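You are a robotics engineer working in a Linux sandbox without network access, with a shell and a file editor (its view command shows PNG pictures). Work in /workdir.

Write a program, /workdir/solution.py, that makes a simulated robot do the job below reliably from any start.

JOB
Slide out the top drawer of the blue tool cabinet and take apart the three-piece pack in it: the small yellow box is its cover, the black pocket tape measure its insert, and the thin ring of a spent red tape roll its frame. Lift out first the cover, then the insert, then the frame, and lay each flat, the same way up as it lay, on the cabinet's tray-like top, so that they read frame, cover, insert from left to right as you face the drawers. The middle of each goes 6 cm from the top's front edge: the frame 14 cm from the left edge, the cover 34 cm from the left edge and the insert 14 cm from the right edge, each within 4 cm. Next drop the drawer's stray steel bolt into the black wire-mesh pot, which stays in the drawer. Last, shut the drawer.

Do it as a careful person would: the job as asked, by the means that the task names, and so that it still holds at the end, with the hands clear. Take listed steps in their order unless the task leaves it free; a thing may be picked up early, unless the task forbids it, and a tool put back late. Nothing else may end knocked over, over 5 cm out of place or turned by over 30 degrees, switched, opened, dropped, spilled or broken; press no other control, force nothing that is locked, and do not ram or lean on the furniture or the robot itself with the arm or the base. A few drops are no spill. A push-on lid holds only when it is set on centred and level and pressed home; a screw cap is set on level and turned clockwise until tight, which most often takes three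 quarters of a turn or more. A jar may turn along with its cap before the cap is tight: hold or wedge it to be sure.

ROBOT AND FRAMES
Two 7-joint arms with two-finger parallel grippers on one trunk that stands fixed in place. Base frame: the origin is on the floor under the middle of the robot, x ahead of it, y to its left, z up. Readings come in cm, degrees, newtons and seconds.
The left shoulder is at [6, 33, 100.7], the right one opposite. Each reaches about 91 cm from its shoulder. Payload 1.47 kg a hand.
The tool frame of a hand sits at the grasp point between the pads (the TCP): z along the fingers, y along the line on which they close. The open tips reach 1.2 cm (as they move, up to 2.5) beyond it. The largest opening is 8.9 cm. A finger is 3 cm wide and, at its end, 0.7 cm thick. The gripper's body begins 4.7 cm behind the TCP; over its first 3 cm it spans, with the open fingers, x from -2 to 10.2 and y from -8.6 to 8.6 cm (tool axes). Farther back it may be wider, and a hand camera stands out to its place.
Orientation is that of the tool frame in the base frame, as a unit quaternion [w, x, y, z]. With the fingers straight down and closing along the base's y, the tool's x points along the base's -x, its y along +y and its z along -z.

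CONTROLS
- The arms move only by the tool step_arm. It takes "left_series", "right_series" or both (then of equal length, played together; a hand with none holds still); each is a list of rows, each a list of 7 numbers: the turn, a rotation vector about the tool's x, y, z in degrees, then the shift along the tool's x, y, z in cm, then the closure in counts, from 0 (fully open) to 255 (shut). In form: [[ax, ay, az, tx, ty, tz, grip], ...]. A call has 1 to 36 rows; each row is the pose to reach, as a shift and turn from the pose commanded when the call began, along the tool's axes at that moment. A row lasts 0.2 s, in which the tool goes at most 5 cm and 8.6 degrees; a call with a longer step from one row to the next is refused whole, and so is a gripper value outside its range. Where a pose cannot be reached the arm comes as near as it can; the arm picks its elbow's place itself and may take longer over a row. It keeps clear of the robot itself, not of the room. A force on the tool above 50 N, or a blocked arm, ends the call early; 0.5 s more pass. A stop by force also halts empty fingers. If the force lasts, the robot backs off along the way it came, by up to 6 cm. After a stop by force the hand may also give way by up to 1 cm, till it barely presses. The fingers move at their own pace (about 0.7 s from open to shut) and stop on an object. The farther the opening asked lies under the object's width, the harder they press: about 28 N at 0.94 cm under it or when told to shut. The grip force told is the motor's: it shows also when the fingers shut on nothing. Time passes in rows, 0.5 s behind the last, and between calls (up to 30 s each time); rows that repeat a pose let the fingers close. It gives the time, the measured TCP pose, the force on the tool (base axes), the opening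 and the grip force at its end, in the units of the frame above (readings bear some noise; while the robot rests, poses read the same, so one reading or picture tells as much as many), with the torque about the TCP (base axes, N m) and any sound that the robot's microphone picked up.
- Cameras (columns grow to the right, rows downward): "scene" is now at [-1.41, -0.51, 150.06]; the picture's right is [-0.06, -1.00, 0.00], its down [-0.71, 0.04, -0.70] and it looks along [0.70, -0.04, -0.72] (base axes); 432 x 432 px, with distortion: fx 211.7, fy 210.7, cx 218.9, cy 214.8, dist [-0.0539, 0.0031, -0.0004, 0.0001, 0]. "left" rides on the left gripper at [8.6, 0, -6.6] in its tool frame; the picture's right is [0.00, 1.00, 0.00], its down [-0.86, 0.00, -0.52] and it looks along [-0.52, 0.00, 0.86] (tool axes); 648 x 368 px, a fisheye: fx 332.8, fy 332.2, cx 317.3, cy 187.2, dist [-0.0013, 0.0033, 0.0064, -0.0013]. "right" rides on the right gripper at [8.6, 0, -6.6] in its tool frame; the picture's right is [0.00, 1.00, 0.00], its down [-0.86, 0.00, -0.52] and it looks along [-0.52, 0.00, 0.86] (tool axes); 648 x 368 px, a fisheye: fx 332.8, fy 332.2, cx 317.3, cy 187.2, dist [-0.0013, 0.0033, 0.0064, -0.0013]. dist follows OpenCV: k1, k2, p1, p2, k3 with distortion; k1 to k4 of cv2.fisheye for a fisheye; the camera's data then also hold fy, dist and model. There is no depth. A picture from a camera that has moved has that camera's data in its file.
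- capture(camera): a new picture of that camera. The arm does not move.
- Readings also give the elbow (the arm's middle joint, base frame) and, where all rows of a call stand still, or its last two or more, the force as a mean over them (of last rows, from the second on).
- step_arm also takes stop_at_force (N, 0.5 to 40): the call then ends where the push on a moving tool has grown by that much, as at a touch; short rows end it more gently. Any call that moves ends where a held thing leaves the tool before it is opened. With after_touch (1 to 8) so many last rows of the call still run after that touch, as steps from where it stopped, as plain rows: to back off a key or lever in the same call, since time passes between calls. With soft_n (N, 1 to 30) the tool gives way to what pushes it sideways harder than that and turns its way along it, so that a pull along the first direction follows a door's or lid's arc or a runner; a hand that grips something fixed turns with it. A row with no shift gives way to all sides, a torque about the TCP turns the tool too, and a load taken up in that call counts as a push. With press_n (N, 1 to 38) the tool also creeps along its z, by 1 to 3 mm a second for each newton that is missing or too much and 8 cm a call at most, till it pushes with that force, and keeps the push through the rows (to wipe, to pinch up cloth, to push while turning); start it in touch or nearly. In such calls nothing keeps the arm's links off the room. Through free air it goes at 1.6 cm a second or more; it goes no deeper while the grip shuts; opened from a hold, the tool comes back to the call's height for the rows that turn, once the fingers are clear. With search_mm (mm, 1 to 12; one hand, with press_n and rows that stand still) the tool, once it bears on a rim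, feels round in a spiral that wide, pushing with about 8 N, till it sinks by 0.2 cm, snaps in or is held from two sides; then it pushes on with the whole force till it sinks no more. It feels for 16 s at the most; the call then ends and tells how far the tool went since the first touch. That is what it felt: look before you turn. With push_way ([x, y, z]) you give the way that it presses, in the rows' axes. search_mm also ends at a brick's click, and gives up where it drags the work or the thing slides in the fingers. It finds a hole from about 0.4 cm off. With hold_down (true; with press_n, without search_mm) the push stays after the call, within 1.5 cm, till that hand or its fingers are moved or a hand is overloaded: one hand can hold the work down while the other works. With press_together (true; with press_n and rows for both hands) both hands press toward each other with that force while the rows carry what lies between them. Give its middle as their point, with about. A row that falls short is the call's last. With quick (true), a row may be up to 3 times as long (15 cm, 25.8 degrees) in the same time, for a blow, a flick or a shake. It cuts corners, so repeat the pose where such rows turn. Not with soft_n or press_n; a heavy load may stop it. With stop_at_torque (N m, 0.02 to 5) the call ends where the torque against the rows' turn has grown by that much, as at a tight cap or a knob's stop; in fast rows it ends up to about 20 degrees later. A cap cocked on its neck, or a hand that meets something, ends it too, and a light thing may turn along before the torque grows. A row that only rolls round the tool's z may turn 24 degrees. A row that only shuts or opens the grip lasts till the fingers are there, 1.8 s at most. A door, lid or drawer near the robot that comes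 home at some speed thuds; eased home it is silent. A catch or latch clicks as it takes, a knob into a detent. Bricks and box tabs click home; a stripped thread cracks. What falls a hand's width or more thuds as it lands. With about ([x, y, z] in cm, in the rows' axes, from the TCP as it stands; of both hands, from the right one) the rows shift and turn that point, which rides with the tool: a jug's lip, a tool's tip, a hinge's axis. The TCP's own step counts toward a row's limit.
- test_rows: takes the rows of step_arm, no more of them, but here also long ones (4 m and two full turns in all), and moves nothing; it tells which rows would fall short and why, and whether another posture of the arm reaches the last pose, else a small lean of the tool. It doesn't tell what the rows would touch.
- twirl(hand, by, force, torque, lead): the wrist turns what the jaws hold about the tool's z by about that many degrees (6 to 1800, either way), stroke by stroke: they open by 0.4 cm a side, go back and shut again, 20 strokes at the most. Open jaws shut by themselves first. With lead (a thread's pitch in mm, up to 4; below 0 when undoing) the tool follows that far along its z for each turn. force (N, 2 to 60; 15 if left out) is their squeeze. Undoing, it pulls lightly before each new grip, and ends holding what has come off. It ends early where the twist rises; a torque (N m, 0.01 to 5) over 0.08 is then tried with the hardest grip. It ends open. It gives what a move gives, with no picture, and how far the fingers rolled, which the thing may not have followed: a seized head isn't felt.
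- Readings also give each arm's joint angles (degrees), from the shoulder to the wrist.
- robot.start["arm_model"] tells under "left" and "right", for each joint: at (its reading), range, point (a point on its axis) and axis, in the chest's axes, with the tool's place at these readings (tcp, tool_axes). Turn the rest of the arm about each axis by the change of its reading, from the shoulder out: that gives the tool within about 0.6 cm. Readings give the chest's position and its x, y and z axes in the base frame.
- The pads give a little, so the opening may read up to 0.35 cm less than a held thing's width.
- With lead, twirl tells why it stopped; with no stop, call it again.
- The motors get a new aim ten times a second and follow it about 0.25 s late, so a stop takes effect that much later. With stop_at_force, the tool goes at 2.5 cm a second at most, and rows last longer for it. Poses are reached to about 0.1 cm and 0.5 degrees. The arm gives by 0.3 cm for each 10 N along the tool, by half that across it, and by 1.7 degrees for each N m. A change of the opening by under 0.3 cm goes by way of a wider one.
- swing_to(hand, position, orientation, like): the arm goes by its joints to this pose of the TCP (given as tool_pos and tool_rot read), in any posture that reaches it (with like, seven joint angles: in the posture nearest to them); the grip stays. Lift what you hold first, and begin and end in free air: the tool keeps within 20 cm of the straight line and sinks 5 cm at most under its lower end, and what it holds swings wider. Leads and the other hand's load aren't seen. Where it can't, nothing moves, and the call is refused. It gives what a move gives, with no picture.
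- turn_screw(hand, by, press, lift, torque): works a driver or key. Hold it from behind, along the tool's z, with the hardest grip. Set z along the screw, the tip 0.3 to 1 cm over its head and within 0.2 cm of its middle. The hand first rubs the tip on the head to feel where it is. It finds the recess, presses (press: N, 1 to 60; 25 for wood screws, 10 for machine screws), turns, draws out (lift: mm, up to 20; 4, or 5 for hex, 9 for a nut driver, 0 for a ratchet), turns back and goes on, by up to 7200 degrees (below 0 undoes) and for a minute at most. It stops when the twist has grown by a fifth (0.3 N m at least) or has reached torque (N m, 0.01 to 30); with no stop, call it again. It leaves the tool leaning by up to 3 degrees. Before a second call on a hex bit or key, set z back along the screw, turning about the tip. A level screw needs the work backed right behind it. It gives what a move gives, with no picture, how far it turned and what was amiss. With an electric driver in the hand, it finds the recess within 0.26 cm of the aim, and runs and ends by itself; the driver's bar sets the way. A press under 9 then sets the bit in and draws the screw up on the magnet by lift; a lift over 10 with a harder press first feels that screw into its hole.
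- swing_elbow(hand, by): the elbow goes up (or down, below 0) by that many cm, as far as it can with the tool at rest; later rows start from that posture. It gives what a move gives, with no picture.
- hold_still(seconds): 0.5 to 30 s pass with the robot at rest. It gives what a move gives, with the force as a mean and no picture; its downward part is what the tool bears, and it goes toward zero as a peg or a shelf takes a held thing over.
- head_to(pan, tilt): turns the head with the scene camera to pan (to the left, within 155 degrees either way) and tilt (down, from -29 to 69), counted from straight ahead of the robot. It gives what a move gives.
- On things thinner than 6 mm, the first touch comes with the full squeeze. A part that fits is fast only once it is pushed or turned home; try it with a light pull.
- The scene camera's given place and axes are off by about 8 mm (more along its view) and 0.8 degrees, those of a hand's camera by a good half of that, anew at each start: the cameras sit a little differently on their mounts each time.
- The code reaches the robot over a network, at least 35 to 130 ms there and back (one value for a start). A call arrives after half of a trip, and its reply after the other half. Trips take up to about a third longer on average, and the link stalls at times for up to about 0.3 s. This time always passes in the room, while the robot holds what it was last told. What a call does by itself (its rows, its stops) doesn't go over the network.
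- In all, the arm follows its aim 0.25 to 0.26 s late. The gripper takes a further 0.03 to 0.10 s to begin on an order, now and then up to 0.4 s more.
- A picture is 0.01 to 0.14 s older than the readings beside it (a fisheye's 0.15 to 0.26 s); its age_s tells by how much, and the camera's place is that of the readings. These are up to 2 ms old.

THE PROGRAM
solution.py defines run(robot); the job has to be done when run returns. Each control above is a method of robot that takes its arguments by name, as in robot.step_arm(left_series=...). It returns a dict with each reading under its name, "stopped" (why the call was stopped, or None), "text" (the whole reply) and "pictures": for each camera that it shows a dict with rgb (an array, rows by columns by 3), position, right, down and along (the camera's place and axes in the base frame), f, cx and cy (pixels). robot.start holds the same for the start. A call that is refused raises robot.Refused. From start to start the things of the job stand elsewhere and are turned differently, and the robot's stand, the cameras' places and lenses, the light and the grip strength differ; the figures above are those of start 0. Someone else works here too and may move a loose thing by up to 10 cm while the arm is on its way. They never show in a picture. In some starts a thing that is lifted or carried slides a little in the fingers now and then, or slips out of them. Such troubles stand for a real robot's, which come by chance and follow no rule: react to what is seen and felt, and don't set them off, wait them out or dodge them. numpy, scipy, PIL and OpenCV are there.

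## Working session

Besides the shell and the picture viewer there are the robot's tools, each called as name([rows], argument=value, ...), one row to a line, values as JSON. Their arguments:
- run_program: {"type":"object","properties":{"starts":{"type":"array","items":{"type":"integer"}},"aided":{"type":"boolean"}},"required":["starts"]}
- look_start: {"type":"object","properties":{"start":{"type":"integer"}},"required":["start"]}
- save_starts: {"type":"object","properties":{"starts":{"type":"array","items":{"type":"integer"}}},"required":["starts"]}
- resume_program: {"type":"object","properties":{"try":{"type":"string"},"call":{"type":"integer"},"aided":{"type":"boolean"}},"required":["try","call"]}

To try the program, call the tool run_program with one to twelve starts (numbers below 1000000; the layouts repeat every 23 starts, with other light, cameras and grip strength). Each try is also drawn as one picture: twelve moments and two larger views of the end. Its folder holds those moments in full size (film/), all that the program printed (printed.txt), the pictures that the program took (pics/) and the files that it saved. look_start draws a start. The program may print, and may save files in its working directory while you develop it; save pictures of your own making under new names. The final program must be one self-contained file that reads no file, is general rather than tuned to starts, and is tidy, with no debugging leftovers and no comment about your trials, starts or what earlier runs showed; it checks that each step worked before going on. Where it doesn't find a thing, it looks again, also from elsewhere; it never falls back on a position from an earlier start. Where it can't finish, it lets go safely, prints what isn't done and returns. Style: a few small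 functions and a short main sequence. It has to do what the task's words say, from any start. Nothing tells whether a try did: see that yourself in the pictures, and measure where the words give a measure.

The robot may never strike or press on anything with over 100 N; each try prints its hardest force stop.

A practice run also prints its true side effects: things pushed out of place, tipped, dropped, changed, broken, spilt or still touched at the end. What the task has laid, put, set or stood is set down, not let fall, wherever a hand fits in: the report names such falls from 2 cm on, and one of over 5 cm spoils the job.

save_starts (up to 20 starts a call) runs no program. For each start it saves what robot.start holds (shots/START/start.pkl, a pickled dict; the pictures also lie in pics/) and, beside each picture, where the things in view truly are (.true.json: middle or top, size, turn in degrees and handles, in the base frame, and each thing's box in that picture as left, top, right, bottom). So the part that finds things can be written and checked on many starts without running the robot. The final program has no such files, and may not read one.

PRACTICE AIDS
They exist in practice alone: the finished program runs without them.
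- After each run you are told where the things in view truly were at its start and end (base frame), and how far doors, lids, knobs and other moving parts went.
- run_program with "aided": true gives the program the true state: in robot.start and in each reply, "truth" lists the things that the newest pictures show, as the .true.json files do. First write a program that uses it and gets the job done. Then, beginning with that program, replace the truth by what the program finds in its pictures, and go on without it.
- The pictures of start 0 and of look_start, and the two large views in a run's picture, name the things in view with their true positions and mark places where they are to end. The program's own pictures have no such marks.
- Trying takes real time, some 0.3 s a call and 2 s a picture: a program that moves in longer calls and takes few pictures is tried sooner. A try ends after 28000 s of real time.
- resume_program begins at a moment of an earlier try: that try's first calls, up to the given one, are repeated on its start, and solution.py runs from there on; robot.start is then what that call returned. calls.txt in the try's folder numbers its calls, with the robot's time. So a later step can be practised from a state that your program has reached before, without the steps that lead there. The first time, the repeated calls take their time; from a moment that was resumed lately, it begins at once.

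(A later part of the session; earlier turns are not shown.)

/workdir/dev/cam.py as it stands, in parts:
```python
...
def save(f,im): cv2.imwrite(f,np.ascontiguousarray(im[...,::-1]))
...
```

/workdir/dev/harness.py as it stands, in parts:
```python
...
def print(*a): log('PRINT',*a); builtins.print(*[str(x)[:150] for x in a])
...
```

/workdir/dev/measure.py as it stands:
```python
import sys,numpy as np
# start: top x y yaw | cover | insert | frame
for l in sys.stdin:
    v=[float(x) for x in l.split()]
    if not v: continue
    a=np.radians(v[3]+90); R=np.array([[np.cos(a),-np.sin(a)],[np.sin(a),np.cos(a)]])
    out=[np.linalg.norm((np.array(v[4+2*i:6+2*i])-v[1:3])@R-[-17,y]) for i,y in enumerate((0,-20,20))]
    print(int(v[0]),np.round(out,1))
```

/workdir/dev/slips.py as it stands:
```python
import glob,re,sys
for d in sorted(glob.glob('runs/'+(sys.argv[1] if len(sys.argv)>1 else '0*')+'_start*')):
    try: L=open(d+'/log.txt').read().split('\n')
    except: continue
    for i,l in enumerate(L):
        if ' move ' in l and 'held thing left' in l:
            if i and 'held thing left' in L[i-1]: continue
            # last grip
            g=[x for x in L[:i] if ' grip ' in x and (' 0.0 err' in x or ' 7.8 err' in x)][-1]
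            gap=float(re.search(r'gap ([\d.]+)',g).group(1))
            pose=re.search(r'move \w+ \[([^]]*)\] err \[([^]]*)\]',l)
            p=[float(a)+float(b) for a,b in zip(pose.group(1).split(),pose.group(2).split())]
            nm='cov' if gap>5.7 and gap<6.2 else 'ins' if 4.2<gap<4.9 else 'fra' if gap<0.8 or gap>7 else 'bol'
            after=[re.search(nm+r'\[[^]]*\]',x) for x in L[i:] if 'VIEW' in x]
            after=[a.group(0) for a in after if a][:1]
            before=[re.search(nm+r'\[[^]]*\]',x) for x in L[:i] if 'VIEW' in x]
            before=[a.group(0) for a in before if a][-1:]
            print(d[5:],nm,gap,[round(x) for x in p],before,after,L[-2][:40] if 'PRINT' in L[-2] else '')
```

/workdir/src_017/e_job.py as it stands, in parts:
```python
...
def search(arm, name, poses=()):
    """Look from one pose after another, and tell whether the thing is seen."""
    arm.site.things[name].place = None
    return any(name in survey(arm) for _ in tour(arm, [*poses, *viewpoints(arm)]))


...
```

run_program(starts=[251,252,253,254,255,256,257,258,259,260,261,262])

```text
start 251: the program ran to its end; ended at 359 s after 160 calls; force stops 0; side effects: none; picture: runs/040_start251/film.png
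truly, at the start (base frame, cm): top tool cabinet drawer middle [86.2, 0.0, 85.2], slid to 0.0 (shut 0.0, open 37.5); tool cabinet top top [96.8, 0.0, 96.0], turned -90.0 degrees
truly, at the end (base frame, cm): top tool cabinet drawer middle [86.2, 0.0, 85.2], slid to -0.0 (shut 0.0, open 37.5); washer box middle [80.8, 0.2, 97.5], turned -179.0 degrees; tool cabinet top top [96.8, 0.0, 96.0], turned -90.0 degrees; pocket tape measure middle [79.6, -19.6, 97.3], turned -180.0 degrees; spent tape roll middle [80.7, 20.3, 97.0], turned -180.0 degrees; pen pot middle [108.2, -10.7, 86.8], turned -138.0 degrees
truly, parts that move: top tool cabinet drawer slides from 0 (shut) to 375 (open) mm: 0 at the start, 0 to 375 on the way, -0 at the end; second tool cabinet drawer slides from 0 (shut) to 375 (open) mm: 0 at the start, 0 to 0 on the way, 0 at the end; third tool cabinet drawer slides from 0 (shut) to 375 (open) mm: 0 at the start, 0 to 0 on the way, 0 at the end
Setback: the bolt had to be shifted into the open first
The job is done.

start 252: the program ran to its end; ended at 387 s after 185 calls; force stops 0; side effects: none; picture: runs/040_start252/film.png
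truly, at the start (base frame, cm): top tool cabinet drawer middle [81.2, 0.0, 85.2], slid to 0.0 (shut 0.0, open 37.5); tool cabinet top top [91.8, 0.0, 96.0], turned -90.0 degrees
truly, at the end (base frame, cm): top tool cabinet drawer middle [81.2, 0.0, 85.2], slid to -0.0 (shut 0.0, open 37.5); washer box middle [76.5, -0.3, 97.5], turned -165.0 degrees; tool cabinet top top [91.8, 0.0, 96.0], turned -90.0 degrees; pocket tape measure middle [74.7, -20.1, 97.3], turned -179.0 degrees; spent tape roll middle [75.8, 19.8, 97.0], turned 159.0 degrees
truly, parts that move: top tool cabinet drawer slides from 0 (shut) to 375 (open) mm: 0 at the start, 0 to 375 on the way, -0 at the end; second tool cabinet drawer slides from 0 (shut) to 375 (open) mm: 0 at the start, 0 to 0 on the way, 0 at the end; third tool cabinet drawer slides from 0 (shut) to 375 (open) mm: 0 at the start, 0 to 0 on the way, 0 at the end
Setback: the left hand did not get through: stopped in row 1 (left hand): the held thing left the tool; the commanded pose is now the measured one
Setback: the bolt had to be shifted into the open first
The job is done.

start 253: the program ran to its end; ended at 304 s after 135 calls; force stops 0; side effects: none; picture: runs/040_start253/film.png
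truly, at the start (base frame, cm): top tool cabinet drawer middle [81.2, 5.0, 85.2], slid to 0.0 (shut 0.0, open 37.5); tool cabinet top top [91.8, 5.0, 96.0], turned -90.0 degrees
truly, at the end (base frame, cm): top tool cabinet drawer middle [81.2, 5.0, 85.2], slid to -0.0 (shut 0.0, open 37.5); washer box middle [76.0, 5.0, 97.5], turned 180.0 degrees; tool cabinet top top [91.8, 5.0, 96.0], turned -90.0 degrees; pocket tape measure middle [74.7, -15.1, 97.3], turned -165.0 degrees; spent tape roll middle [75.9, 25.0, 97.0], turned -180.0 degrees; bolt middle [97.3, -17.6, 82.9], turned 105.0 degrees; pen pot middle [98.4, -17.4, 86.8], turned 77.0 degrees
truly, parts that move: top tool cabinet drawer slides from 0 (shut) to 375 (open) mm: 0 at the start, 0 to 375 on the way, -0 at the end; second tool cabinet drawer slides from 0 (shut) to 375 (open) mm: 0 at the start, 0 to 0 on the way, 0 at the end; third tool cabinet drawer slides from 0 (shut) to 375 (open) mm: 0 at the start, 0 to 0 on the way, 0 at the end
The job is done.

start 254: the program ran to its end; ended at 293 s after 135 calls; force stops 0; side effects: none; picture: runs/040_start254/film.png
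truly, at the start (base frame, cm): top tool cabinet drawer middle [81.2, 5.0, 85.2], slid to 0.0 (shut 0.0, open 37.5); tool cabinet top top [91.8, 5.0, 96.0], turned -90.0 degrees
truly, at the end (base frame, cm): top tool cabinet drawer middle [81.2, 5.0, 85.2], slid to -0.0 (shut 0.0, open 37.5); washer box middle [75.8, 5.4, 97.5], turned 180.0 degrees; tool cabinet top top [91.8, 5.0, 96.0], turned -90.0 degrees; pocket tape measure middle [74.6, -14.7, 97.3], turned -164.0 degrees; spent tape roll middle [75.6, 25.5, 97.0], turned -180.0 degrees; pen pot middle [96.7, -9.6, 86.8], turned 166.0 degrees
truly, parts that move: top tool cabinet drawer slides from 0 (shut) to 375 (open) mm: 0 at the start, 0 to 375 on the way, -0 at the end; second tool cabinet drawer slides from 0 (shut) to 375 (open) mm: 0 at the start, 0 to 0 on the way, 0 at the end; third tool cabinet drawer slides from 0 (shut) to 375 (open) mm: 0 at the start, 0 to 0 on the way, 0 at the end
The job is done.

start 255: the program ran to its end; ended at 337 s after 156 calls; force stops 0; side effects: none; picture: runs/040_start255/film.png
truly, at the start (base frame, cm): top tool cabinet drawer middle [76.2, 5.0, 85.2], slid to 0.0 (shut 0.0, open 37.5); tool cabinet top top [86.8, 5.0, 96.0], turned -90.0 degrees
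truly, at the end (base frame, cm): top tool cabinet drawer middle [76.2, 5.0, 85.2], slid to -0.0 (shut 0.0, open 37.5); washer box middle [70.7, 5.4, 97.5], turned 179.0 degrees; tool cabinet top top [86.8, 5.0, 96.0], turned -90.0 degrees; pocket tape measure middle [69.3, -14.9, 97.3], turned 180.0 degrees; spent tape roll middle [70.5, 25.1, 97.0], turned -169.0 degrees; bolt middle [100.2, 4.4, 83.0], turned 87.0 degrees; pen pot middle [100.1, 4.9, 86.8], turned 153.0 degrees
truly, parts that move: top tool cabinet drawer slides from 0 (shut) to 375 (open) mm: 0 at the start, 0 to 375 on the way, -0 at the end; second tool cabinet drawer slides from 0 (shut) to 375 (open) mm: 0 at the start, 0 to 0 on the way, 0 at the end; third tool cabinet drawer slides from 0 (shut) to 375 (open) mm: 0 at the start, 0 to 0 on the way, 0 at the end
Setback: the left hand did not get through: stopped in row 8 (left hand): the held thing left the tool; the commanded pose is now the measured one
The job is done.

start 256: the program ran to its end; ended at 302 s after 135 calls; force stops 0; side effects: none; picture: runs/040_start256/film.png
truly, at the start (base frame, cm): top tool cabinet drawer middle [81.2, 5.0, 85.2], slid to 0.0 (shut 0.0, open 37.5); tool cabinet top top [91.8, 5.0, 96.0], turned -90.0 degrees
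truly, at the end (base frame, cm): top tool cabinet drawer middle [81.2, 5.0, 85.2], slid to -0.0 (shut 0.0, open 37.5); washer box middle [75.7, 4.8, 97.5], turned -180.0 degrees; tool cabinet top top [91.8, 5.0, 96.0], turned -90.0 degrees; pocket tape measure middle [74.5, -15.2, 97.3], turned -165.0 degrees; spent tape roll middle [75.4, 25.0, 97.0], turned -180.0 degrees; bolt middle [81.2, -16.9, 83.0], turned 158.0 degrees; pen pot middle [81.7, -16.0, 86.8], turned -95.0 degrees
truly, parts that move: top tool cabinet drawer slides from 0 (shut) to 375 (open) mm: 0 at the start, 0 to 375 on the way, -0 at the end; second tool cabinet drawer slides from 0 (shut) to 375 (open) mm: 0 at the start, 0 to 0 on the way, 0 at the end; third tool cabinet drawer slides from 0 (shut) to 375 (open) mm: 0 at the start, 0 to 0 on the way, 0 at the end
The job is done.

start 257: the program ran to its end; ended at 366 s after 173 calls; force stops 0; side effects: none; picture: runs/040_start257/film.png
truly, at the start (base frame, cm): top tool cabinet drawer middle [81.2, 5.0, 85.2], slid to 0.0 (shut 0.0, open 37.5); tool cabinet top top [91.8, 5.0, 96.0], turned -90.0 degrees
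truly, at the end (base frame, cm): top tool cabinet drawer middle [81.2, 5.0, 85.2], slid to -0.0 (shut 0.0, open 37.5); washer box middle [75.6, 4.8, 97.5], turned -179.0 degrees; tool cabinet top top [91.8, 5.0, 96.0], turned -90.0 degrees; pocket tape measure middle [74.5, -15.1, 97.3], turned -179.0 degrees; spent tape roll middle [75.4, 24.8, 97.0], turned -180.0 degrees
truly, parts that move: top tool cabinet drawer slides from 0 (shut) to 375 (open) mm: 0 at the start, 0 to 375 on the way, -0 at the end; second tool cabinet drawer slides from 0 (shut) to 375 (open) mm: 0 at the start, 0 to 0 on the way, 0 at the end; third tool cabinet drawer slides from 0 (shut) to 375 (open) mm: 0 at the start, 0 to 0 on the way, 0 at the end; fourth tool cabinet drawer slides from 0 (shut) to 375 (open) mm: 0 at the start, 0 to 0 on the way, 0 at the end
Setback: the bolt had to be shifted into the open first
The job is done.

start 258: the program ran to its end; ended at 330 s after 152 calls; force stops 0; side effects: none; picture: runs/040_start258/film.png
truly, at the start (base frame, cm): top tool cabinet drawer middle [57.4, -57.4, 85.2], slid to 0.0 (shut 0.0, open 37.5); tool cabinet top top [64.9, -64.9, 96.0], turned -135.0 degrees; second tool cabinet drawer middle [57.4, -57.4, 72.6], slid to 0.0 (shut 0.0, open 37.5)
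truly, at the end (base frame, cm): top tool cabinet drawer middle [57.4, -57.4, 85.2], slid to -0.0 (shut 0.0, open 37.5); washer box middle [53.4, -53.8, 97.5], turned 135.0 degrees; tool cabinet top top [64.9, -64.9, 96.0], turned -135.0 degrees; pocket tape measure middle [38.5, -67.1, 97.3], turned 136.0 degrees; spent tape roll middle [67.3, -39.4, 97.0], turned 133.0 degrees
truly, parts that move: top tool cabinet drawer slides from 0 (shut) to 375 (open) mm: 0 at the start, 0 to 297.8 on the way, -0 at the end; second tool cabinet drawer slides from 0 (shut) to 375 (open) mm: 0 at the start, 0 to 0 on the way, 0 at the end; third tool cabinet drawer slides from 0 (shut) to 375 (open) mm: 0 at the start, 0 to 0 on the way, 0 at the end; fourth tool cabinet drawer slides from 0 (shut) to 375 (open) mm: 0 at the start, 0 to 0 on the way, 0 at the end
Setback: the bolt had to be shifted into the open first
The job is done.

start 259: the program ran to its end; ended at 368 s after 165 calls; force stops 0; side effects: none; picture: runs/040_start259/film.png
truly, at the start (base frame, cm): top tool cabinet drawer middle [86.2, 0.0, 85.2], slid to 0.0 (shut 0.0, open 37.5); tool cabinet top top [96.8, 0.0, 96.0], turned -90.0 degrees
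truly, at the end (base frame, cm): top tool cabinet drawer middle [86.2, 0.0, 85.2], slid to -0.0 (shut 0.0, open 37.5); washer box middle [81.3, 0.6, 97.5], turned 165.0 degrees; tool cabinet top top [96.8, 0.0, 96.0], turned -90.0 degrees; pocket tape measure middle [79.7, -19.5, 97.3], turned -180.0 degrees; spent tape roll middle [80.5, 20.6, 97.0], turned -180.0 degrees; pen pot middle [100.9, 3.5, 86.8], turned 111.0 degrees
truly, parts that move: top tool cabinet drawer slides from 0 (shut) to 375 (open) mm: 0 at the start, 0 to 375 on the way, -0 at the end; second tool cabinet drawer slides from 0 (shut) to 375 (open) mm: 0 at the start, 0 to 0 on the way, 0 at the end; third tool cabinet drawer slides from 0 (shut) to 375 (open) mm: 0 at the start, 0 to 0 on the way, 0 at the end; fourth tool cabinet drawer slides from 0 (shut) to 375 (open) mm: 0 at the start, 0 to 0 on the way, 0 at the end
Setback: the bolt had to be shifted into the open first
The job is done.

start 260: the program ran to its end; ended at 376 s after 174 calls; force stops 0; side effects: none; picture: runs/040_start260/film.png
truly, at the start (base frame, cm): top tool cabinet drawer middle [81.2, 0.0, 85.2], slid to 0.0 (shut 0.0, open 37.5); tool cabinet top top [91.8, 0.0, 96.0], turned -90.0 degrees
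truly, at the end (base frame, cm): top tool cabinet drawer middle [81.2, 0.0, 85.2], slid to -0.0 (shut 0.0, open 37.5); washer box middle [76.6, 0.2, 97.5], turned 165.0 degrees; tool cabinet top top [91.8, 0.0, 96.0], turned -90.0 degrees; pocket tape measure middle [75.0, -19.9, 97.3], turned -180.0 degrees; spent tape roll middle [75.7, 20.2, 97.0], turned 180.0 degrees
truly, parts that move: top tool cabinet drawer slides from 0 (shut) to 375 (open) mm: 0 at the start, 0 to 375 on the way, -0 at the end; second tool cabinet drawer slides from 0 (shut) to 375 (open) mm: 0 at the start, 0 to 0 on the way, 0 at the end; third tool cabinet drawer slides from 0 (shut) to 375 (open) mm: 0 at the start, 0 to 0 on the way, 0 at the end
Setback: the bolt had to be shifted into the open first
The job is done.

start 261: the program ran to its end; ended at 305 s after 143 calls; force stops 0; side effects: none; picture: runs/040_start261/film.png
truly, at the start (base frame, cm): top tool cabinet drawer middle [76.2, 0.0, 85.2], slid to 0.0 (shut 0.0, open 37.5); tool cabinet top top [86.8, 0.0, 96.0], turned -90.0 degrees
truly, at the end (base frame, cm): top tool cabinet drawer middle [76.2, 0.0, 85.2], slid to -0.0 (shut 0.0, open 37.5); washer box middle [70.8, 0.1, 97.5], turned -180.0 degrees; tool cabinet top top [86.8, 0.0, 96.0], turned -90.0 degrees; pocket tape measure middle [69.6, -19.9, 97.3], turned -180.0 degrees; spent tape roll middle [70.6, 20.1, 97.0], turned 180.0 degrees; bolt middle [97.7, -27.0, 82.9], turned 173.0 degrees; pen pot middle [98.0, -25.5, 86.8], turned -83.0 degrees
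truly, parts that move: top tool cabinet drawer slides from 0 (shut) to 375 (open) mm: 0 at the start, 0 to 375 on the way, -0 at the end; second tool cabinet drawer slides from 0 (shut) to 375 (open) mm: 0 at the start, 0 to 0 on the way, 0 at the end; third tool cabinet drawer slides from 0 (shut) to 375 (open) mm: 0 at the start, 0 to 0 on the way, 0 at the end
The job is done.

start 262: the program ran to its end; ended at 494 s after 247 calls; force stops 0; side effects: none; picture: runs/040_start262/film.png
truly, at the start (base frame, cm): top tool cabinet drawer middle [76.2, 10.0, 85.2], slid to 0.0 (shut 0.0, open 37.5); tool cabinet top top [86.8, 10.0, 96.0], turned -90.0 degrees
truly, at the end (base frame, cm): top tool cabinet drawer middle [76.2, 10.0, 85.2], slid to -0.0 (shut 0.0, open 37.5); washer box middle [70.8, 9.7, 97.5], turned 180.0 degrees; tool cabinet top top [86.8, 10.0, 96.0], turned -90.0 degrees; pocket tape measure middle [69.5, -10.3, 97.3], turned -180.0 degrees; spent tape roll middle [70.6, 29.7, 97.0], turned 147.0 degrees; pen pot middle [96.6, 3.5, 86.8], turned 98.0 degrees
truly, parts that move: top tool cabinet drawer slides from 0 (shut) to 375 (open) mm: 0 at the start, 0 to 375 on the way, -0 at the end; second tool cabinet drawer slides from 0 (shut) to 375 (open) mm: 0 at the start, 0 to 0 on the way, 0 at the end; third tool cabinet drawer slides from 0 (shut) to 375 (open) mm: 0 at the start, 0 to 0 on the way, 0 at the end; fourth tool cabinet drawer slides from 0 (shut) to 375 (open) mm: 0 at the start, 0 to 0 on the way, 0 at the end
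Setback: the left hand did not get through: stopped in row 12 (left hand): the held thing left the tool; the commanded pose is now the measured one
Setback: the left hand did not get through: stopped in row 9 (left hand): the held thing left the tool; the commanded pose is now the measured one
Setback: the left hand did not get through: stopped in row 9 (left hand): the held thing left the tool; the commanded pose is now the measured one
Setback: the left hand did not get through: stopped in row 10 (left hand): the held thing left the tool; the commanded pose is now the measured one
Setback: the right hand did not get through: stopped in row 11 (right hand): the held thing left the tool; the commanded pose is now the measured one
Setback: the bolt had to be shifted into the open first
The job is done.
```

```bash
cd /workdir; python dev/measure.py <<'EOF'
251 96.8 0 -90 80.8 0.2 79.6 -19.6 80.7 20.3
252 91.8 0 -90 76.5 -0.3 74.7 -20.1 75.8 19.8
253 91.8 5 -90 76.0 5.0 74.7 -15.1 75.9 25.0
254 91.8 5 -90 75.8 5.4 74.6 -14.7 75.6 25.5
255 86.8 5 -90 70.7 5.4 69.3 -14.9 70.5 25.1
256 91.8 5 -90 75.7 4.8 74.5 -15.2 75.4 25.0
257 91.8 5 -90 75.6 4.8 74.5 -15.1 75.4 24.8
258 64.9 -64.9 -135 53.4 -53.8 38.5 -67.1 67.3 -39.4
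259 96.8 0 -90 81.3 0.6 79.7 -19.5 80.5 20.6
260 91.8 0 -90 76.6 0.2 75.0 -19.9 75.7 20.2
261 86.8 0 -90 70.8 0.1 69.6 -19.9 70.6 20.1
262 86.8 10 -90 70.8 9.7 69.5 -10.3 70.6 29.7
EOF
python dev/potsheet.py 040
```

```text
251 [1.  0.4 0.9]
252 [1.7 0.1 1. ]
253 [1.2 0.1 1.1]
254 [1.1 0.4 0.9]
255 [1.  0.5 0.7]
256 [0.9 0.4 0.6]
257 [0.8 0.3 0.6]
258 [1.1 0.2 0.7]
259 [1.6 0.5 0.9]
260 [1.8 0.2 0.9]
261 [1.  0.2 0.8]
262 [1.  0.4 0.9]
```

View /workdir/dev/pics/pots.png

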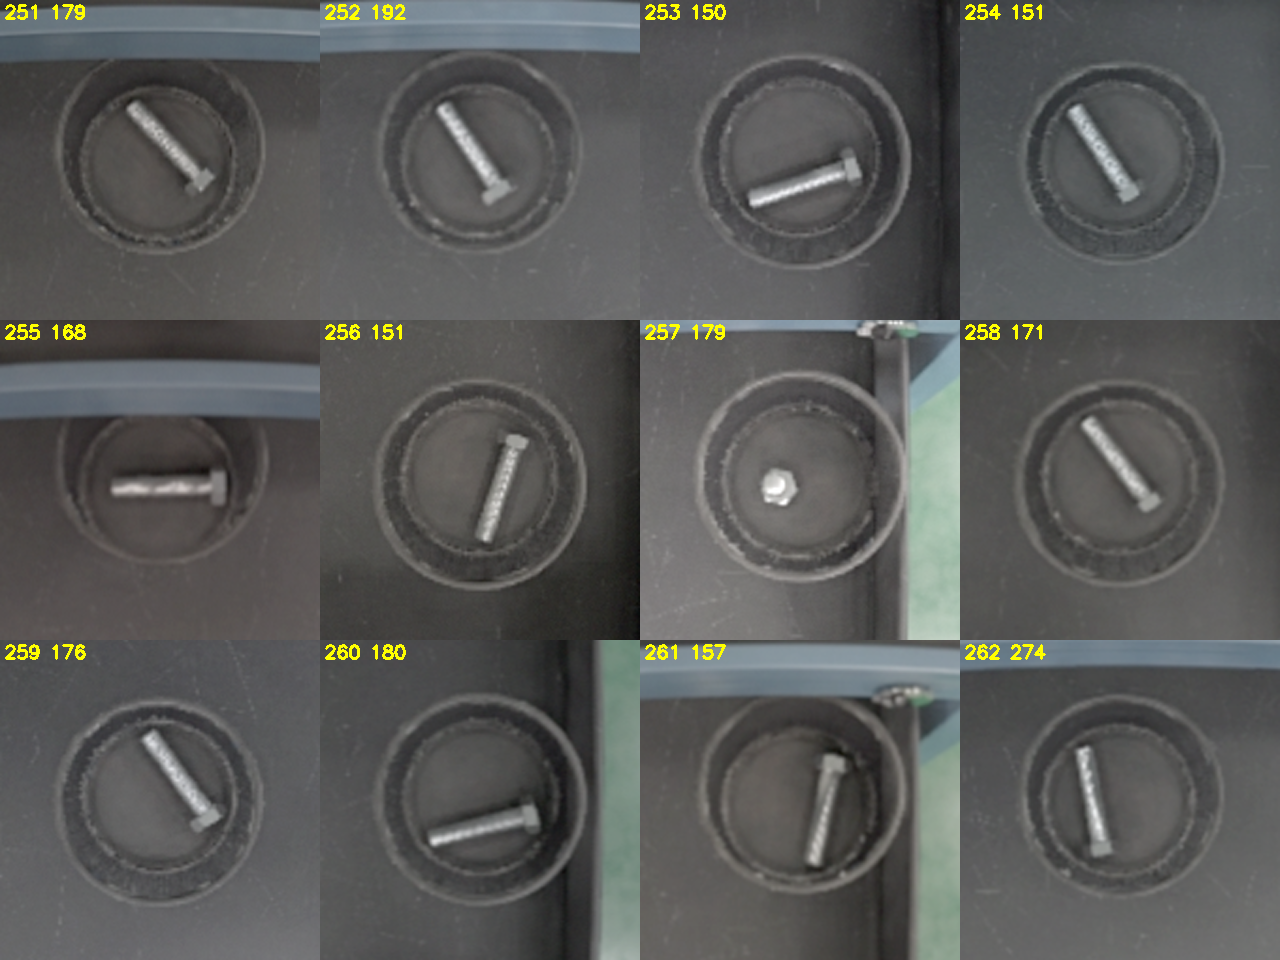

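View /workdir/runs/040_start262/film.png

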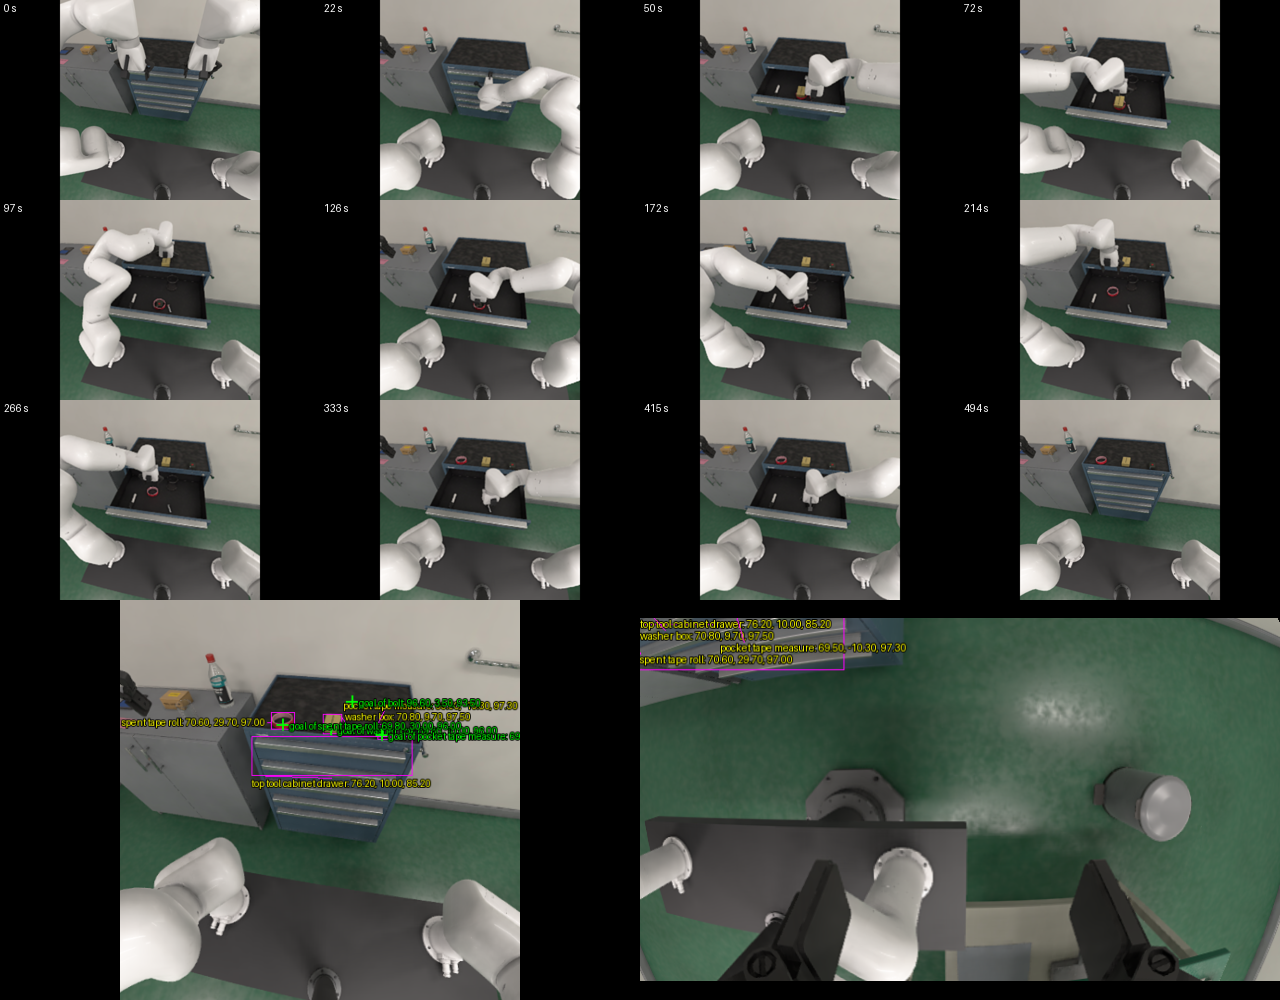

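```bash
cd /workdir; python - <<'EOF'
from PIL import Image, ImageDraw
import glob
fs=sorted(glob.glob('runs/040_start262/pics/*_left.png'))
print(len(fs),[f.split('/')[-1][:3] for f in fs])
fs=fs[1:21]
s=Image.new('RGB',(4*324,5*184))
for i,f in enumerate(fs):
    im=Image.open(f).resize((324,184)); ImageDraw.Draw(im).text((3,3),f.split('/')[-1][:3],fill=(255,255,0)); s.paste(im,((i%4)*324,(i//4)*184))
s.save('dev/pics/v.png')
EOF
```

```text
15 ['000', '034', '040', '057', '091', '097', '114', '119', '130', '135', '146', '151', '162', '167', '181']
```

View /workdir/dev/pics/v.png

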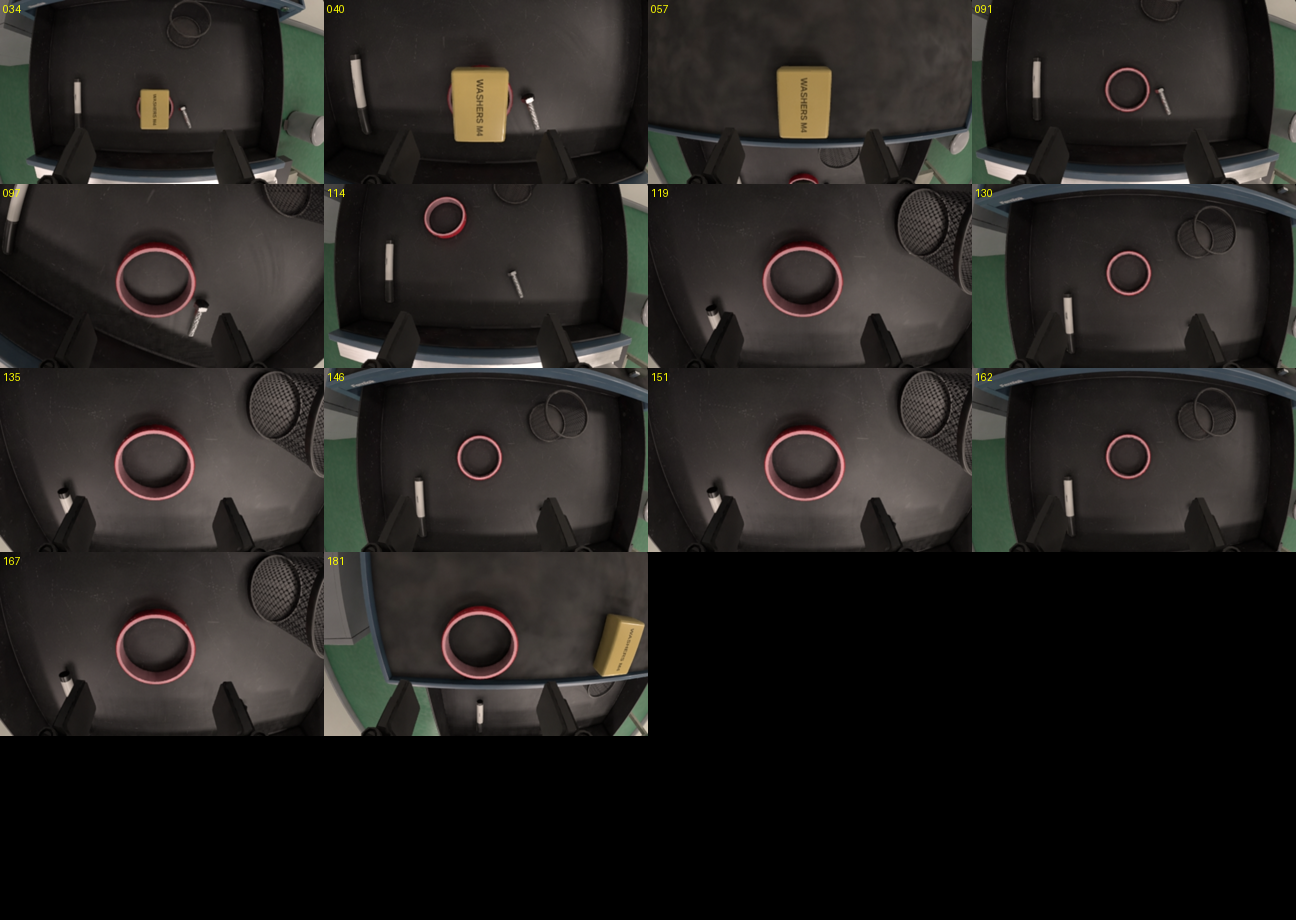

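```bash
cd /workdir; cat > dev/sliprate.py <<'EOF'
import glob,re,collections,sys
C=collections.Counter(); S=collections.Counter(); Z=collections.defaultdict(list); runs=0; slipruns=0
for d in sorted(glob.glob('runs/0*_start*')):
    n=int(d[5:8])
    if n<int(sys.argv[1]) or n>int(sys.argv[2]): continue
    try: T=open(d+'/log.txt').read()
    except: continue
    if 'on purpose' in T or n in (36,37): continue
    L=T.split('\n'); cur=None; runs+=1; any_=False
    for l in L:
        m=re.search(r' grip \w+ ([\d.]+) err.*gap ([\d.]+)',l)
        if m:
            a,g=float(m.group(1)),float(m.group(2)); cur=None
            if a==0: cur='cov' if 5.7<g<6.2 else 'ins' if 4.2<g<4.9 else 'wall' if 0.4<g<0.8 else 'bol' if 0.8<g<1.9 else None
            if a==7.8 and g>7.9: cur='diam'
            if cur: C[cur]+=1
        elif cur and 'held thing left' in l and ' move ' in l:
            pose=re.search(r'move \w+ \[([^]]*)\] err \[([^]]*)\]',l)
            p=[float(a)+float(b) for a,b in zip(pose.group(1).split(),pose.group(2).split())]
            S[cur]+=1; Z[cur].append((round(p[0]),round(p[2]))); cur=None; any_=True
    slipruns+=any_
print(runs,'runs',slipruns,'with slips')
for k in C: print(k,S[k],'/',C[k],round(S[k]/C[k],2))
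EOF
python dev/sliprate.py 15 99
```

```text
135 runs 34 with slips
cov 6 / 133 0.05
ins 9 / 121 0.07
wall 8 / 108 0.07
bol 29 / 252 0.12
diam 2 / 14 0.14
```

```bash
cd /workdir; python dev/slips.py | grep -v " bol " | grep -v "^03[468]" | sed 's/PRINT.*//' | tr -d "'" | cut -c1-150
```

```text
017_start28 ins 4.61 [-16, 0, 93, 0, 0, 0] [ins[-15.6,0.0,81.9,179.7,0.0]] [ins[-15.7,-0.1,81.9,174.7,21.0]] 
017_start28 ins 4.58 [-16, 0, 93, -4, 0, 0] [ins[-15.7,-0.1,81.9,174.7,21.0]] [ins[-16.0,-0.1,81.9,175.7,22.0]] 
018_start56 ins 4.61 [4, -19, 104, 14, 15, 0] [ins[-23.2,-0.3,81.9,179.7,0.0]] [ins[-3.4,-13.5,81.9,-169.3,0.0]] 
018_start57 fra 0.62 [-24, -4, 92, 0, 15, 0] [fra[-23.7,0.0,81.9,-179.7,0.0]] [fra[-23.3,-0.1,81.9,177.3,0.0]] 
018_start67 cov 6.0 [5, 0, 103, -14, 40, 0] [cov[-23.1,-0.7,84.5,-179.7,0.0]] [cov[-0.4,1.6,81.9,-171.7,0.0]] 
019_start74 ins 4.59 [-15, -1, 93, -2, 0, 0] [ins[-15.2,-0.8,81.9,179.6,0.0]] [ins[-15.6,-1.1,81.9,-170.4,0.0]] 
019_start82 cov 6.05 [2, 0, 103, 0, 29, 0] [cov[-23.0,-0.5,84.5,179.4,0.0]] [cov[-6.4,0.0,81.9,179.4,0.0]] 
019_start82 fra 0.65 [-5, 16, 103, 0, 15, 0] [fra[-23.0,-0.5,81.9,179.4,0.0]] [fra[-13.8,6.0,81.9,175.4,0.0]] 
019_start82 fra 0.64 [-14, 10, 104, 0, 15, 0] [fra[-13.8,6.0,81.9,175.4,0.0]] [fra[-13.4,5.6,81.9,177.4,0.0]] 
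019_start89 fra 0.64 [-24, -4, 103, 0, 5, 0] [fra[-23.6,-0.3,81.9,179.7,0.0]] [fra[-23.5,-0.4,81.9,-175.3,0.0]] 
020_start106 fra 0.62 [-23, 5, 103, 0, 0, 0] [fra[-23.0,0.4,81.9,178.6,0.0]] [fra[-23.0,0.7,81.9,-179.4,0.0]] 
020_start111 ins 4.57 [-21, 0, 94, -2, 0, 0] [ins[-20.6,0.1,81.9,179.7,0.0]] [ins[-21.1,-0.0,81.9,-157.3,0.0]] 
021_start122 fra 0.0 [-31, -23, 86, 111, 20, 16] [fra[7.3,20.2,96.0,-174.6,0.0]] [fra[7.3,20.2,96.0,-174.6,0.0]] 
021_start122 fra 0.0 [-31, -23, 86, 112, 20, 16] [fra[7.3,20.2,96.0,-174.6,0.0]] [fra[7.3,20.2,96.0,-174.6,0.0]] 
021_start122 fra 0.01 [-31, -25, 85, 110, 10, 16] [fra[7.3,20.2,96.0,-174.6,0.0]] [fra[7.3,20.2,96.0,-174.6,0.0]] 
021_start122 fra 0.0 [-32, -24, 86, -25, -10, -8] [fra[7.3,20.2,96.0,-174.6,0.0]] [fra[7.3,20.2,96.0,-174.6,0.0]] 
022_start116 fra 0.0 [-29, -15, 86, 64, 0, 16] [fra[-23.1,-0.2,81.9,179.9,0.0]] [] 
023_start153 ins 4.6 [-23, 0, 94, 0, 15, 0] [ins[-23.0,0.0,81.9,-179.3,0.0]] [ins[-23.1,0.1,81.9,-175.3,16.0]] 
024_start161 ins 4.6 [-4, -13, 103, 10, 15, 0] [ins[-23.4,0.5,81.9,179.7,0.0]] [ins[-12.1,-7.4,81.9,-174.3,0.0]] 
024_start161 fra 0.66 [-24, -3, 104, 0, 15, 0] [fra[-23.4,0.4,81.9,179.7,0.0]] [fra[-23.1,0.5,81.9,-175.3,0.0]] 
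029_start0 cov 5.99 [-23, 0, 103, 0, 25, 0] [cov[-23.2,-0.4,84.5,-179.7,0.0]] [cov[-22.7,0.1,84.5,175.3,0.0]] 
029_start0 ins 4.6 [-14, -6, 103, 0, 15, 0] [ins[-23.3,-0.3,81.9,-179.7,0.0]] [ins[-12.9,-6.7,81.9,-158.7,0.0]] 
029_start0 fra 0.63 [-8, 6, 103, 0, 15, 0] [fra[-23.4,-0.4,81.9,-179.7,0.0]] [fra[-14.2,0.5,81.9,167.3,0.0]] 
029_start1 cov 6.02 [-24, 0, 103, 0, 25, 0] [cov[-23.2,-0.1,84.5,179.8,0.0]] [cov[-23.6,0.1,84.5,177.8,0.0]] 
029_start1 ins 4.63 [-10, -9, 103, -1, 15, 0] [ins[-23.3,-0.1,81.9,179.8,0.0]] [ins[-14.4,-3.6,81.9,-172.2,0.0]] 
029_start1 fra 0.64 [-19, -1, 104, 0, 15, 0] [fra[-23.3,-0.1,81.9,179.8,0.0]] [fra[-18.0,6.3,81.9,106.8,180.0]] 
029_start13 cov 6.0 [-21, 0, 104, 0, 30, 0] [cov[-23.0,-0.4,84.5,-179.6,0.0]] [cov[-22.7,-1.1,84.5,-179.6,0.0]] 
029_start13 ins 4.59 [-14, -7, 103, -3, 15, 0] [ins[-23.0,-0.6,81.9,176.4,0.0]] [ins[-14.5,-3.8,81.9,163.4,0.0]] 
029_start13 fra 0.65 [-23, 4, 103, 0, 15, 0] [fra[-23.1,-0.6,81.9,-179.6,0.0]] [fra[-23.5,3.3,81.9,-177.6,0.0]] 
029_start17 cov 6.02 [-23, -1, 104, 1, 25, 0] [cov[-23.2,-1.1,84.5,-179.0,0.0]] [cov[-23.1,-2.7,84.5,-179.0,0.0]] 
029_start17 ins 4.6 [6, -20, 103, 0, 15, 0] [ins[-23.3,-1.4,81.9,-179.0,0.0]] [ins[4.4,-19.9,96.0,179.0,0.0]] 
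029_start17 fra 0.65 [-21, -3, 103, 0, 15, 0] [fra[-23.3,-1.3,81.9,-179.0,0.0]] [fra[-22.6,-5.9,81.9,171.0,0.0]] 
029_start18 cov 6.01 [-20, 0, 103, 0, 0, 0] [cov[-20.0,-0.2,84.5,-179.7,0.0]] [cov[-20.1,-0.2,84.5,176.3,0.0]] 
029_start18 ins 4.61 [-7, -10, 104, 0, 0, 0] [ins[-20.2,-0.5,81.9,-179.7,0.0]] [ins[-11.8,-6.6,81.9,179.3,0.0]] 
029_start18 fra 0.64 [1, 11, 104, 0, 10, 0] [fra[-20.3,-0.5,81.9,-179.7,0.0]] [fra[2.2,9.9,81.1,-175.7,90.0]] 
029_start2 cov 5.98 [-17, -1, 104, 0, 15, 0] [cov[-23.3,-0.8,84.5,-180.0,0.0]] [cov[-16.6,-0.1,81.9,-179.0,19.0]] 
029_start2 ins 4.59 [-23, -1, 104, 0, 10, 0] [ins[-23.4,-0.7,81.9,-179.0,0.0]] [ins[-23.5,-0.7,81.9,178.0,21.0]] 
029_start2 ins 4.6 [4, -19, 103, -1, 10, 0] [ins[-23.5,-0.7,81.9,178.0,21.0]] [ins[-4.6,-15.3,81.9,-7.0,180.0]] 
029_start20 cov 5.99 [-12, 0, 104, 0, 15, 0] [cov[-23.2,-0.4,84.5,179.6,0.0]] [cov[-15.9,0.6,81.9,-164.4,18.0]] 
029_start20 ins 4.6 [-10, -9, 104, 1, 10, 0] [ins[-23.8,-0.3,81.9,-179.4,0.0]] [ins[-15.5,-6.9,81.9,178.6,0.0]] 
029_start20 fra 0.62 [-23, 4, 103, -15, 0, 0] [fra[-23.7,-0.3,81.9,-179.4,0.0]] [fra[-13.8,0.9,81.1,164.6,90.0]] 
029_start3 cov 5.98 [7, 0, 104, -15, 25, 0] [cov[-23.6,-0.8,84.5,-179.9,0.0]] [cov[4.1,0.1,96.0,165.1,7.0]] 
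029_start3 ins 4.61 [-24, 0, 103, 1, 20, 0] [ins[-23.7,-0.7,81.9,-179.9,0.0]] [ins[-24.3,2.3,81.9,-166.9,27.0]] 
029_start3 fra 0.63 [7, 16, 104, 0, 15, 0] [fra[-22.7,-0.6,81.9,-160.9,0.0]] [fra[5.9,18.4,96.0,-164.9,0.0]] 
029_start5 cov 6.0 [-11, 0, 104, 0, 0, 0] [cov[-15.5,-0.5,84.5,-179.9,0.0]] [cov[-13.3,-7.0,81.9,-169.9,24.0]] 
029_start5 ins 4.61 [1, -16, 103, -2, 0, 0] [ins[-15.4,-1.2,81.9,172.1,0.0]] [ins[-1.5,-12.9,81.9,-178.9,0.0]] 
029_start6 cov 6.01 [-2, -1, 103, -9, 45, 0] [cov[-23.1,-1.7,84.5,-179.4,0.0]] [cov[-1.2,-1.6,81.9,-34.4,180.0]] 
029_start8 cov 6.0 [1, 0, 103, -12, 20, 0] [cov[-23.5,-0.8,84.5,-180.0,0.0]] [cov[-4.3,0.0,81.9,176.0,0.0]] 
029_start8 ins 4.61 [-19, -4, 103, -1, 5, 0] [ins[-23.6,-0.8,81.9,-180.0,0.0]] [ins[-23.9,-0.9,81.9,-163.0,21.0]] 
029_start8 fra 0.65 [-24, 3, 103, 0, 5, 0] [fra[-23.9,-0.9,81.9,-177.0,0.0]] [fra[-23.7,-0.6,81.9,-168.0,0.0]] 
029_start9 cov 6.02 [-23, 0, 104, 0, 15, 0] [cov[-23.3,0.3,84.5,-179.7,0.0]] [cov[-23.6,1.0,84.5,175.3,0.0]] 
029_start9 ins 4.56 [-7, -11, 104, -1, 10, 0] [ins[-23.4,0.6,81.9,-179.7,0.0]] [ins[-13.3,-7.3,81.9,-179.7,0.0]] 
029_start9 fra 0.65 [-23, 5, 101, 0, 5, 0] [fra[-23.4,0.5,81.9,-179.7,0.0]] [fra[-22.5,6.0,81.9,-178.7,0.0]] 
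032_start218 cov 6.0 [0, 0, 103, 0, 25, 1] [cov[-23.4,-0.7,84.5,-179.7,0.0]] [cov[-10.8,-0.3,81.9,179.3,0.0]] 
032_start218 cov 5.99 [1, 0, 103, 0, 24, 0] [cov[-10.8,-0.3,81.9,179.3,0.0]] [cov[-8.8,-0.0,81.9,179.3,0.0]] 
032_start218 fra 0.67 [-24, 3, 104, 0, 15, 0] [fra[-23.5,-0.6,81.9,-179.7,0.0]] [fra[-23.1,-0.9,81.9,-163.7,0.0]] 
032_start224 cov 6.01 [2, 0, 104, -1, 25, 0] [cov[-23.3,-0.6,84.5,-179.6,0.0]] [cov[-8.4,-0.5,81.9,-179.6,0.0]] 
032_start224 cov 6.01 [-8, 0, 93, 0, 25, 0] [cov[-8.4,-0.5,81.9,-179.6,0.0]] [cov[-7.9,-0.5,81.9,-178.6,0.0]] 
032_start224 fra 0.6 [-23, -4, 103, 0, 15, 0] [fra[-23.3,-0.4,81.9,-179.6,0.0]] [fra[-22.8,-0.2,81.9,-178.6,0.0]] 
035_start1 cov 5.98 [7, 0, 103, 0, 25, 0] [cov[-23.0,-0.3,84.5,179.7,0.0]] [cov[7.1,-0.2,96.0,-179.3,0.0]] 
035_start1 ins 4.61 [-23, 0, 104, -1, 15, 0] [ins[-23.1,-0.3,81.9,179.7,0.0]] [ins[-23.2,-0.2,81.9,170.7,21.0]] 
035_start1 fra 0.63 [-17, 8, 103, 3, 10, 0] [fra[-23.2,-0.3,81.9,177.7,0.0]] [fra[-18.9,7.5,81.9,133.7,180.0]] 
035_start11 cov 5.99 [7, 0, 101, 0, 25, 0] [cov[-23.1,-0.4,84.5,-179.4,0.0]] [cov[7.0,0.0,96.0,-179.4,0.0]] 
035_start11 ins 4.61 [4, -19, 104, 0, 15, 0] [ins[-23.2,-0.4,81.9,-179.4,0.0]] [ins[0.7,-25.4,81.9,149.6,180.0]] 
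035_start13 cov 5.99 [-23, 0, 104, 0, 30, 0] [cov[-23.1,-0.3,84.5,-179.7,0.0]] [cov[-23.7,1.3,84.5,-164.7,0.0]] 
035_start13 ins 4.58 [-23, 0, 103, 6, 15, 0] [ins[-22.8,0.1,81.9,-174.7,0.0]] [ins[-22.8,-0.1,81.9,-169.7,20.0]] 
035_start13 fra 0.64 [7, 24, 104, 0, 15, 0] [fra[-22.9,-0.1,81.9,-179.7,0.0]] [fra[3.7,19.4,96.0,178.3,8.0]] 
035_start14 cov 6.0 [-9, 0, 104, 0, 20, 0] [cov[-23.5,0.4,84.5,-179.7,0.0]] [cov[-16.3,1.4,81.9,-161.7,18.0]] 
035_start14 ins 4.59 [6, -20, 103, 0, 10, 0] [ins[-24.1,0.4,81.9,179.3,0.0]] [ins[5.5,-19.6,96.0,-177.7,0.0]] 
035_start14 fra 0.63 [7, 24, 102, 0, 5, 0] [fra[-24.3,0.1,81.9,-177.7,0.0]] [fra[7.1,21.3,96.0,-178.7,0.0]] 
035_start16 cov 6.0 [7, 0, 100, 0, 20, 0] [cov[-23.3,0.3,84.5,179.9,0.0]] [cov[7.1,-0.1,96.0,-179.1,0.0]] 
035_start16 ins 4.59 [6, -20, 103, 0, 10, 0] [ins[-23.4,0.3,81.9,179.9,0.0]] [ins[5.6,-20.4,96.0,174.9,0.0]] 
035_start16 fra 0.62 [-18, 0, 104, 0, 5, 0] [fra[-23.6,0.1,81.9,179.9,0.0]] [fra[-21.2,-5.3,81.9,-176.1,0.0]] 
035_start18 cov 6.01 [2, 0, 104, 0, 0, 0] [cov[-20.0,-0.1,84.5,-179.7,0.0]] [cov[-5.9,-0.3,81.9,179.3,0.0]] 
035_start18 ins 4.61 [6, -20, 103, 0, 0, 0] [ins[-20.1,-0.2,81.9,179.3,0.0]] [ins[4.8,-19.0,96.0,-179.7,0.0]] 
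035_start18 fra 0.62 [-5, 7, 103, 0, 10, 0] [fra[-20.2,-0.4,81.9,-179.7,0.0]] [fra[-12.0,2.0,81.1,-165.7,90.0]] 
035_start22 cov 6.04 [7, 0, 102, 15, 30, 0] [cov[-23.4,-0.1,84.5,-179.1,0.0]] [cov[8.1,-1.3,96.0,-168.1,0.0]] 
035_start22 ins 4.62 [6, -20, 103, 0, 15, 0] [ins[-23.5,-0.1,81.9,-179.1,0.0]] [ins[5.7,-19.6,96.0,-167.1,0.0]] 
035_start22 fra 0.64 [-24, 4, 103, 0, 15, 0] [fra[-23.6,-0.2,81.9,-179.1,0.0]] [fra[-23.8,4.8,81.9,179.9,0.0]] 
035_start3 cov 5.99 [-24, -1, 103, 0, 25, 0] [cov[-23.7,-0.9,84.5,-179.7,0.0]] [cov[-23.6,-0.6,84.5,177.3,0.0]] 
035_start3 ins 4.61 [-1, -16, 103, 0, 20, 0] [ins[-23.8,-0.8,81.9,-179.7,0.0]] [ins[-6.6,-10.7,81.9,138.3,0.0]] 
035_start3 fra 0.65 [-24, -5, 104, 0, 15, 0] [fra[-23.7,-0.7,81.9,-179.7,0.0]] [fra[-24.3,-4.7,81.9,176.3,0.0]] 
035_start5 cov 5.99 [7, 0, 103, 0, 0, 0] [cov[-15.5,-0.7,84.5,-179.7,0.0]] [cov[7.3,0.1,96.0,177.3,0.0]] 
035_start5 ins 4.62 [6, -20, 104, 0, 0, 0] [ins[-15.6,-0.7,81.9,-179.7,0.0]] [ins[5.7,-20.1,96.0,179.3,0.0]] 
035_start5 fra 0.61 [7, 16, 101, 0, 0, 0] [fra[-15.7,-0.8,81.9,-179.7,0.0]] [fra[6.8,18.9,96.0,177.3,0.0]] 
035_start6 cov 6.02 [3, 0, 103, -13, 40, 0] [cov[-23.2,-1.4,84.5,-179.4,0.0]] [cov[-5.6,3.6,81.9,-15.4,180.0]] 
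035_start8 cov 6.0 [7, 0, 102, 0, 20, 0] [cov[-23.5,-0.7,84.5,-180.0,0.0]] [cov[7.0,0.0,96.0,179.0,0.0]] 
035_start8 ins 4.61 [6, -20, 104, 0, 5, 0] [ins[-23.6,-0.7,81.9,-180.0,0.0]] [ins[2.8,-16.8,96.0,-180.0,12.0]] 
035_start8 fra 0.62 [-24, 4, 103, 0, 5, 0] [fra[-23.6,-0.6,81.9,-180.0,0.0]] [fra[-23.4,-0.3,81.9,-163.0,0.0]] 
035_start9 cov 6.01 [-23, 0, 104, 0, 15, 0] [cov[-23.1,-0.2,84.5,-179.7,0.0]] [cov[-23.2,-1.9,84.5,-179.7,0.0]] 
035_start9 cov 6.03 [-23, -2, 95, 1, 15, 0] [cov[-23.2,-1.9,84.5,-179.7,0.0]] [cov[-23.5,-2.0,84.5,-177.7,0.0]] 
035_start9 ins 4.59 [6, -20, 102, 0, 10, 0] [ins[-23.2,-0.5,81.9,-179.7,0.0]] [ins[6.2,-20.0,96.0,-177.7,0.0]] 
035_start9 fra 0.63 [-18, 6, 104, -11, 0, 0] [fra[-23.3,-0.6,81.9,-179.7,0.0]] [fra[-16.1,9.6,81.9,-166.7,0.0]] 
039_start242 ins 4.6 [2, -17, 103, -1, 10, 0] [ins[-23.2,-0.4,81.9,-180.0,0.0]] [ins[-11.1,-8.6,81.9,179.0,0.0]] 
039_start243 ins 4.6 [-24, 1, 94, -2, 15, 0] [ins[-23.8,1.2,81.9,179.0,0.0]] [ins[-23.9,1.4,81.9,-179.0,21.0]] 
039_start244 fra 8.09 [-23, 0, 104, 0, 5, 0] [fra[-23.2,-0.1,81.9,-179.9,0.0]] [fra[-23.5,-0.1,81.9,166.1,0.0]] 
039_start244 fra 8.05 [-23, 0, 92, 0, 5, 0] [fra[-23.5,-0.1,81.9,166.1,0.0]] [fra[-23.5,-0.1,81.9,168.1,0.0]] 
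```

```bash
cd /workdir; cat runs/031_start224/printed.txt | cut -c1-120; python - <<'EOF'
from PIL import Image, ImageDraw
import glob
fs=sorted(glob.glob('runs/031_start224/pics/*_left.png'))
print(len(fs),[f.split('/')[-1][:3] for f in fs])
fs=fs[-8:]
s=Image.new('RGB',(4*324,2*184))
for i,f in enumerate(fs):
    im=Image.open(f).resize((324,184)); ImageDraw.Draw(im).text((3,3),f.split('/')[-1][:3],fill=(255,255,0)); s.paste(im,((i%4)*324,(i//4)*184))
s.save('dev/pics/v.png')
EOF
```

```text
Setback: the right hand did not get through: stopped in row 15 (right hand): the held thing left the tool; the commanded
Setback: the left hand did not get through: stopped in row 18 (left hand): the held thing left the tool; the commanded p
Setback: the bolt had to be shifted into the open first
The job is done.
9 ['000', '033', '038', '056', '109', '114', '127', '132', '147']
```

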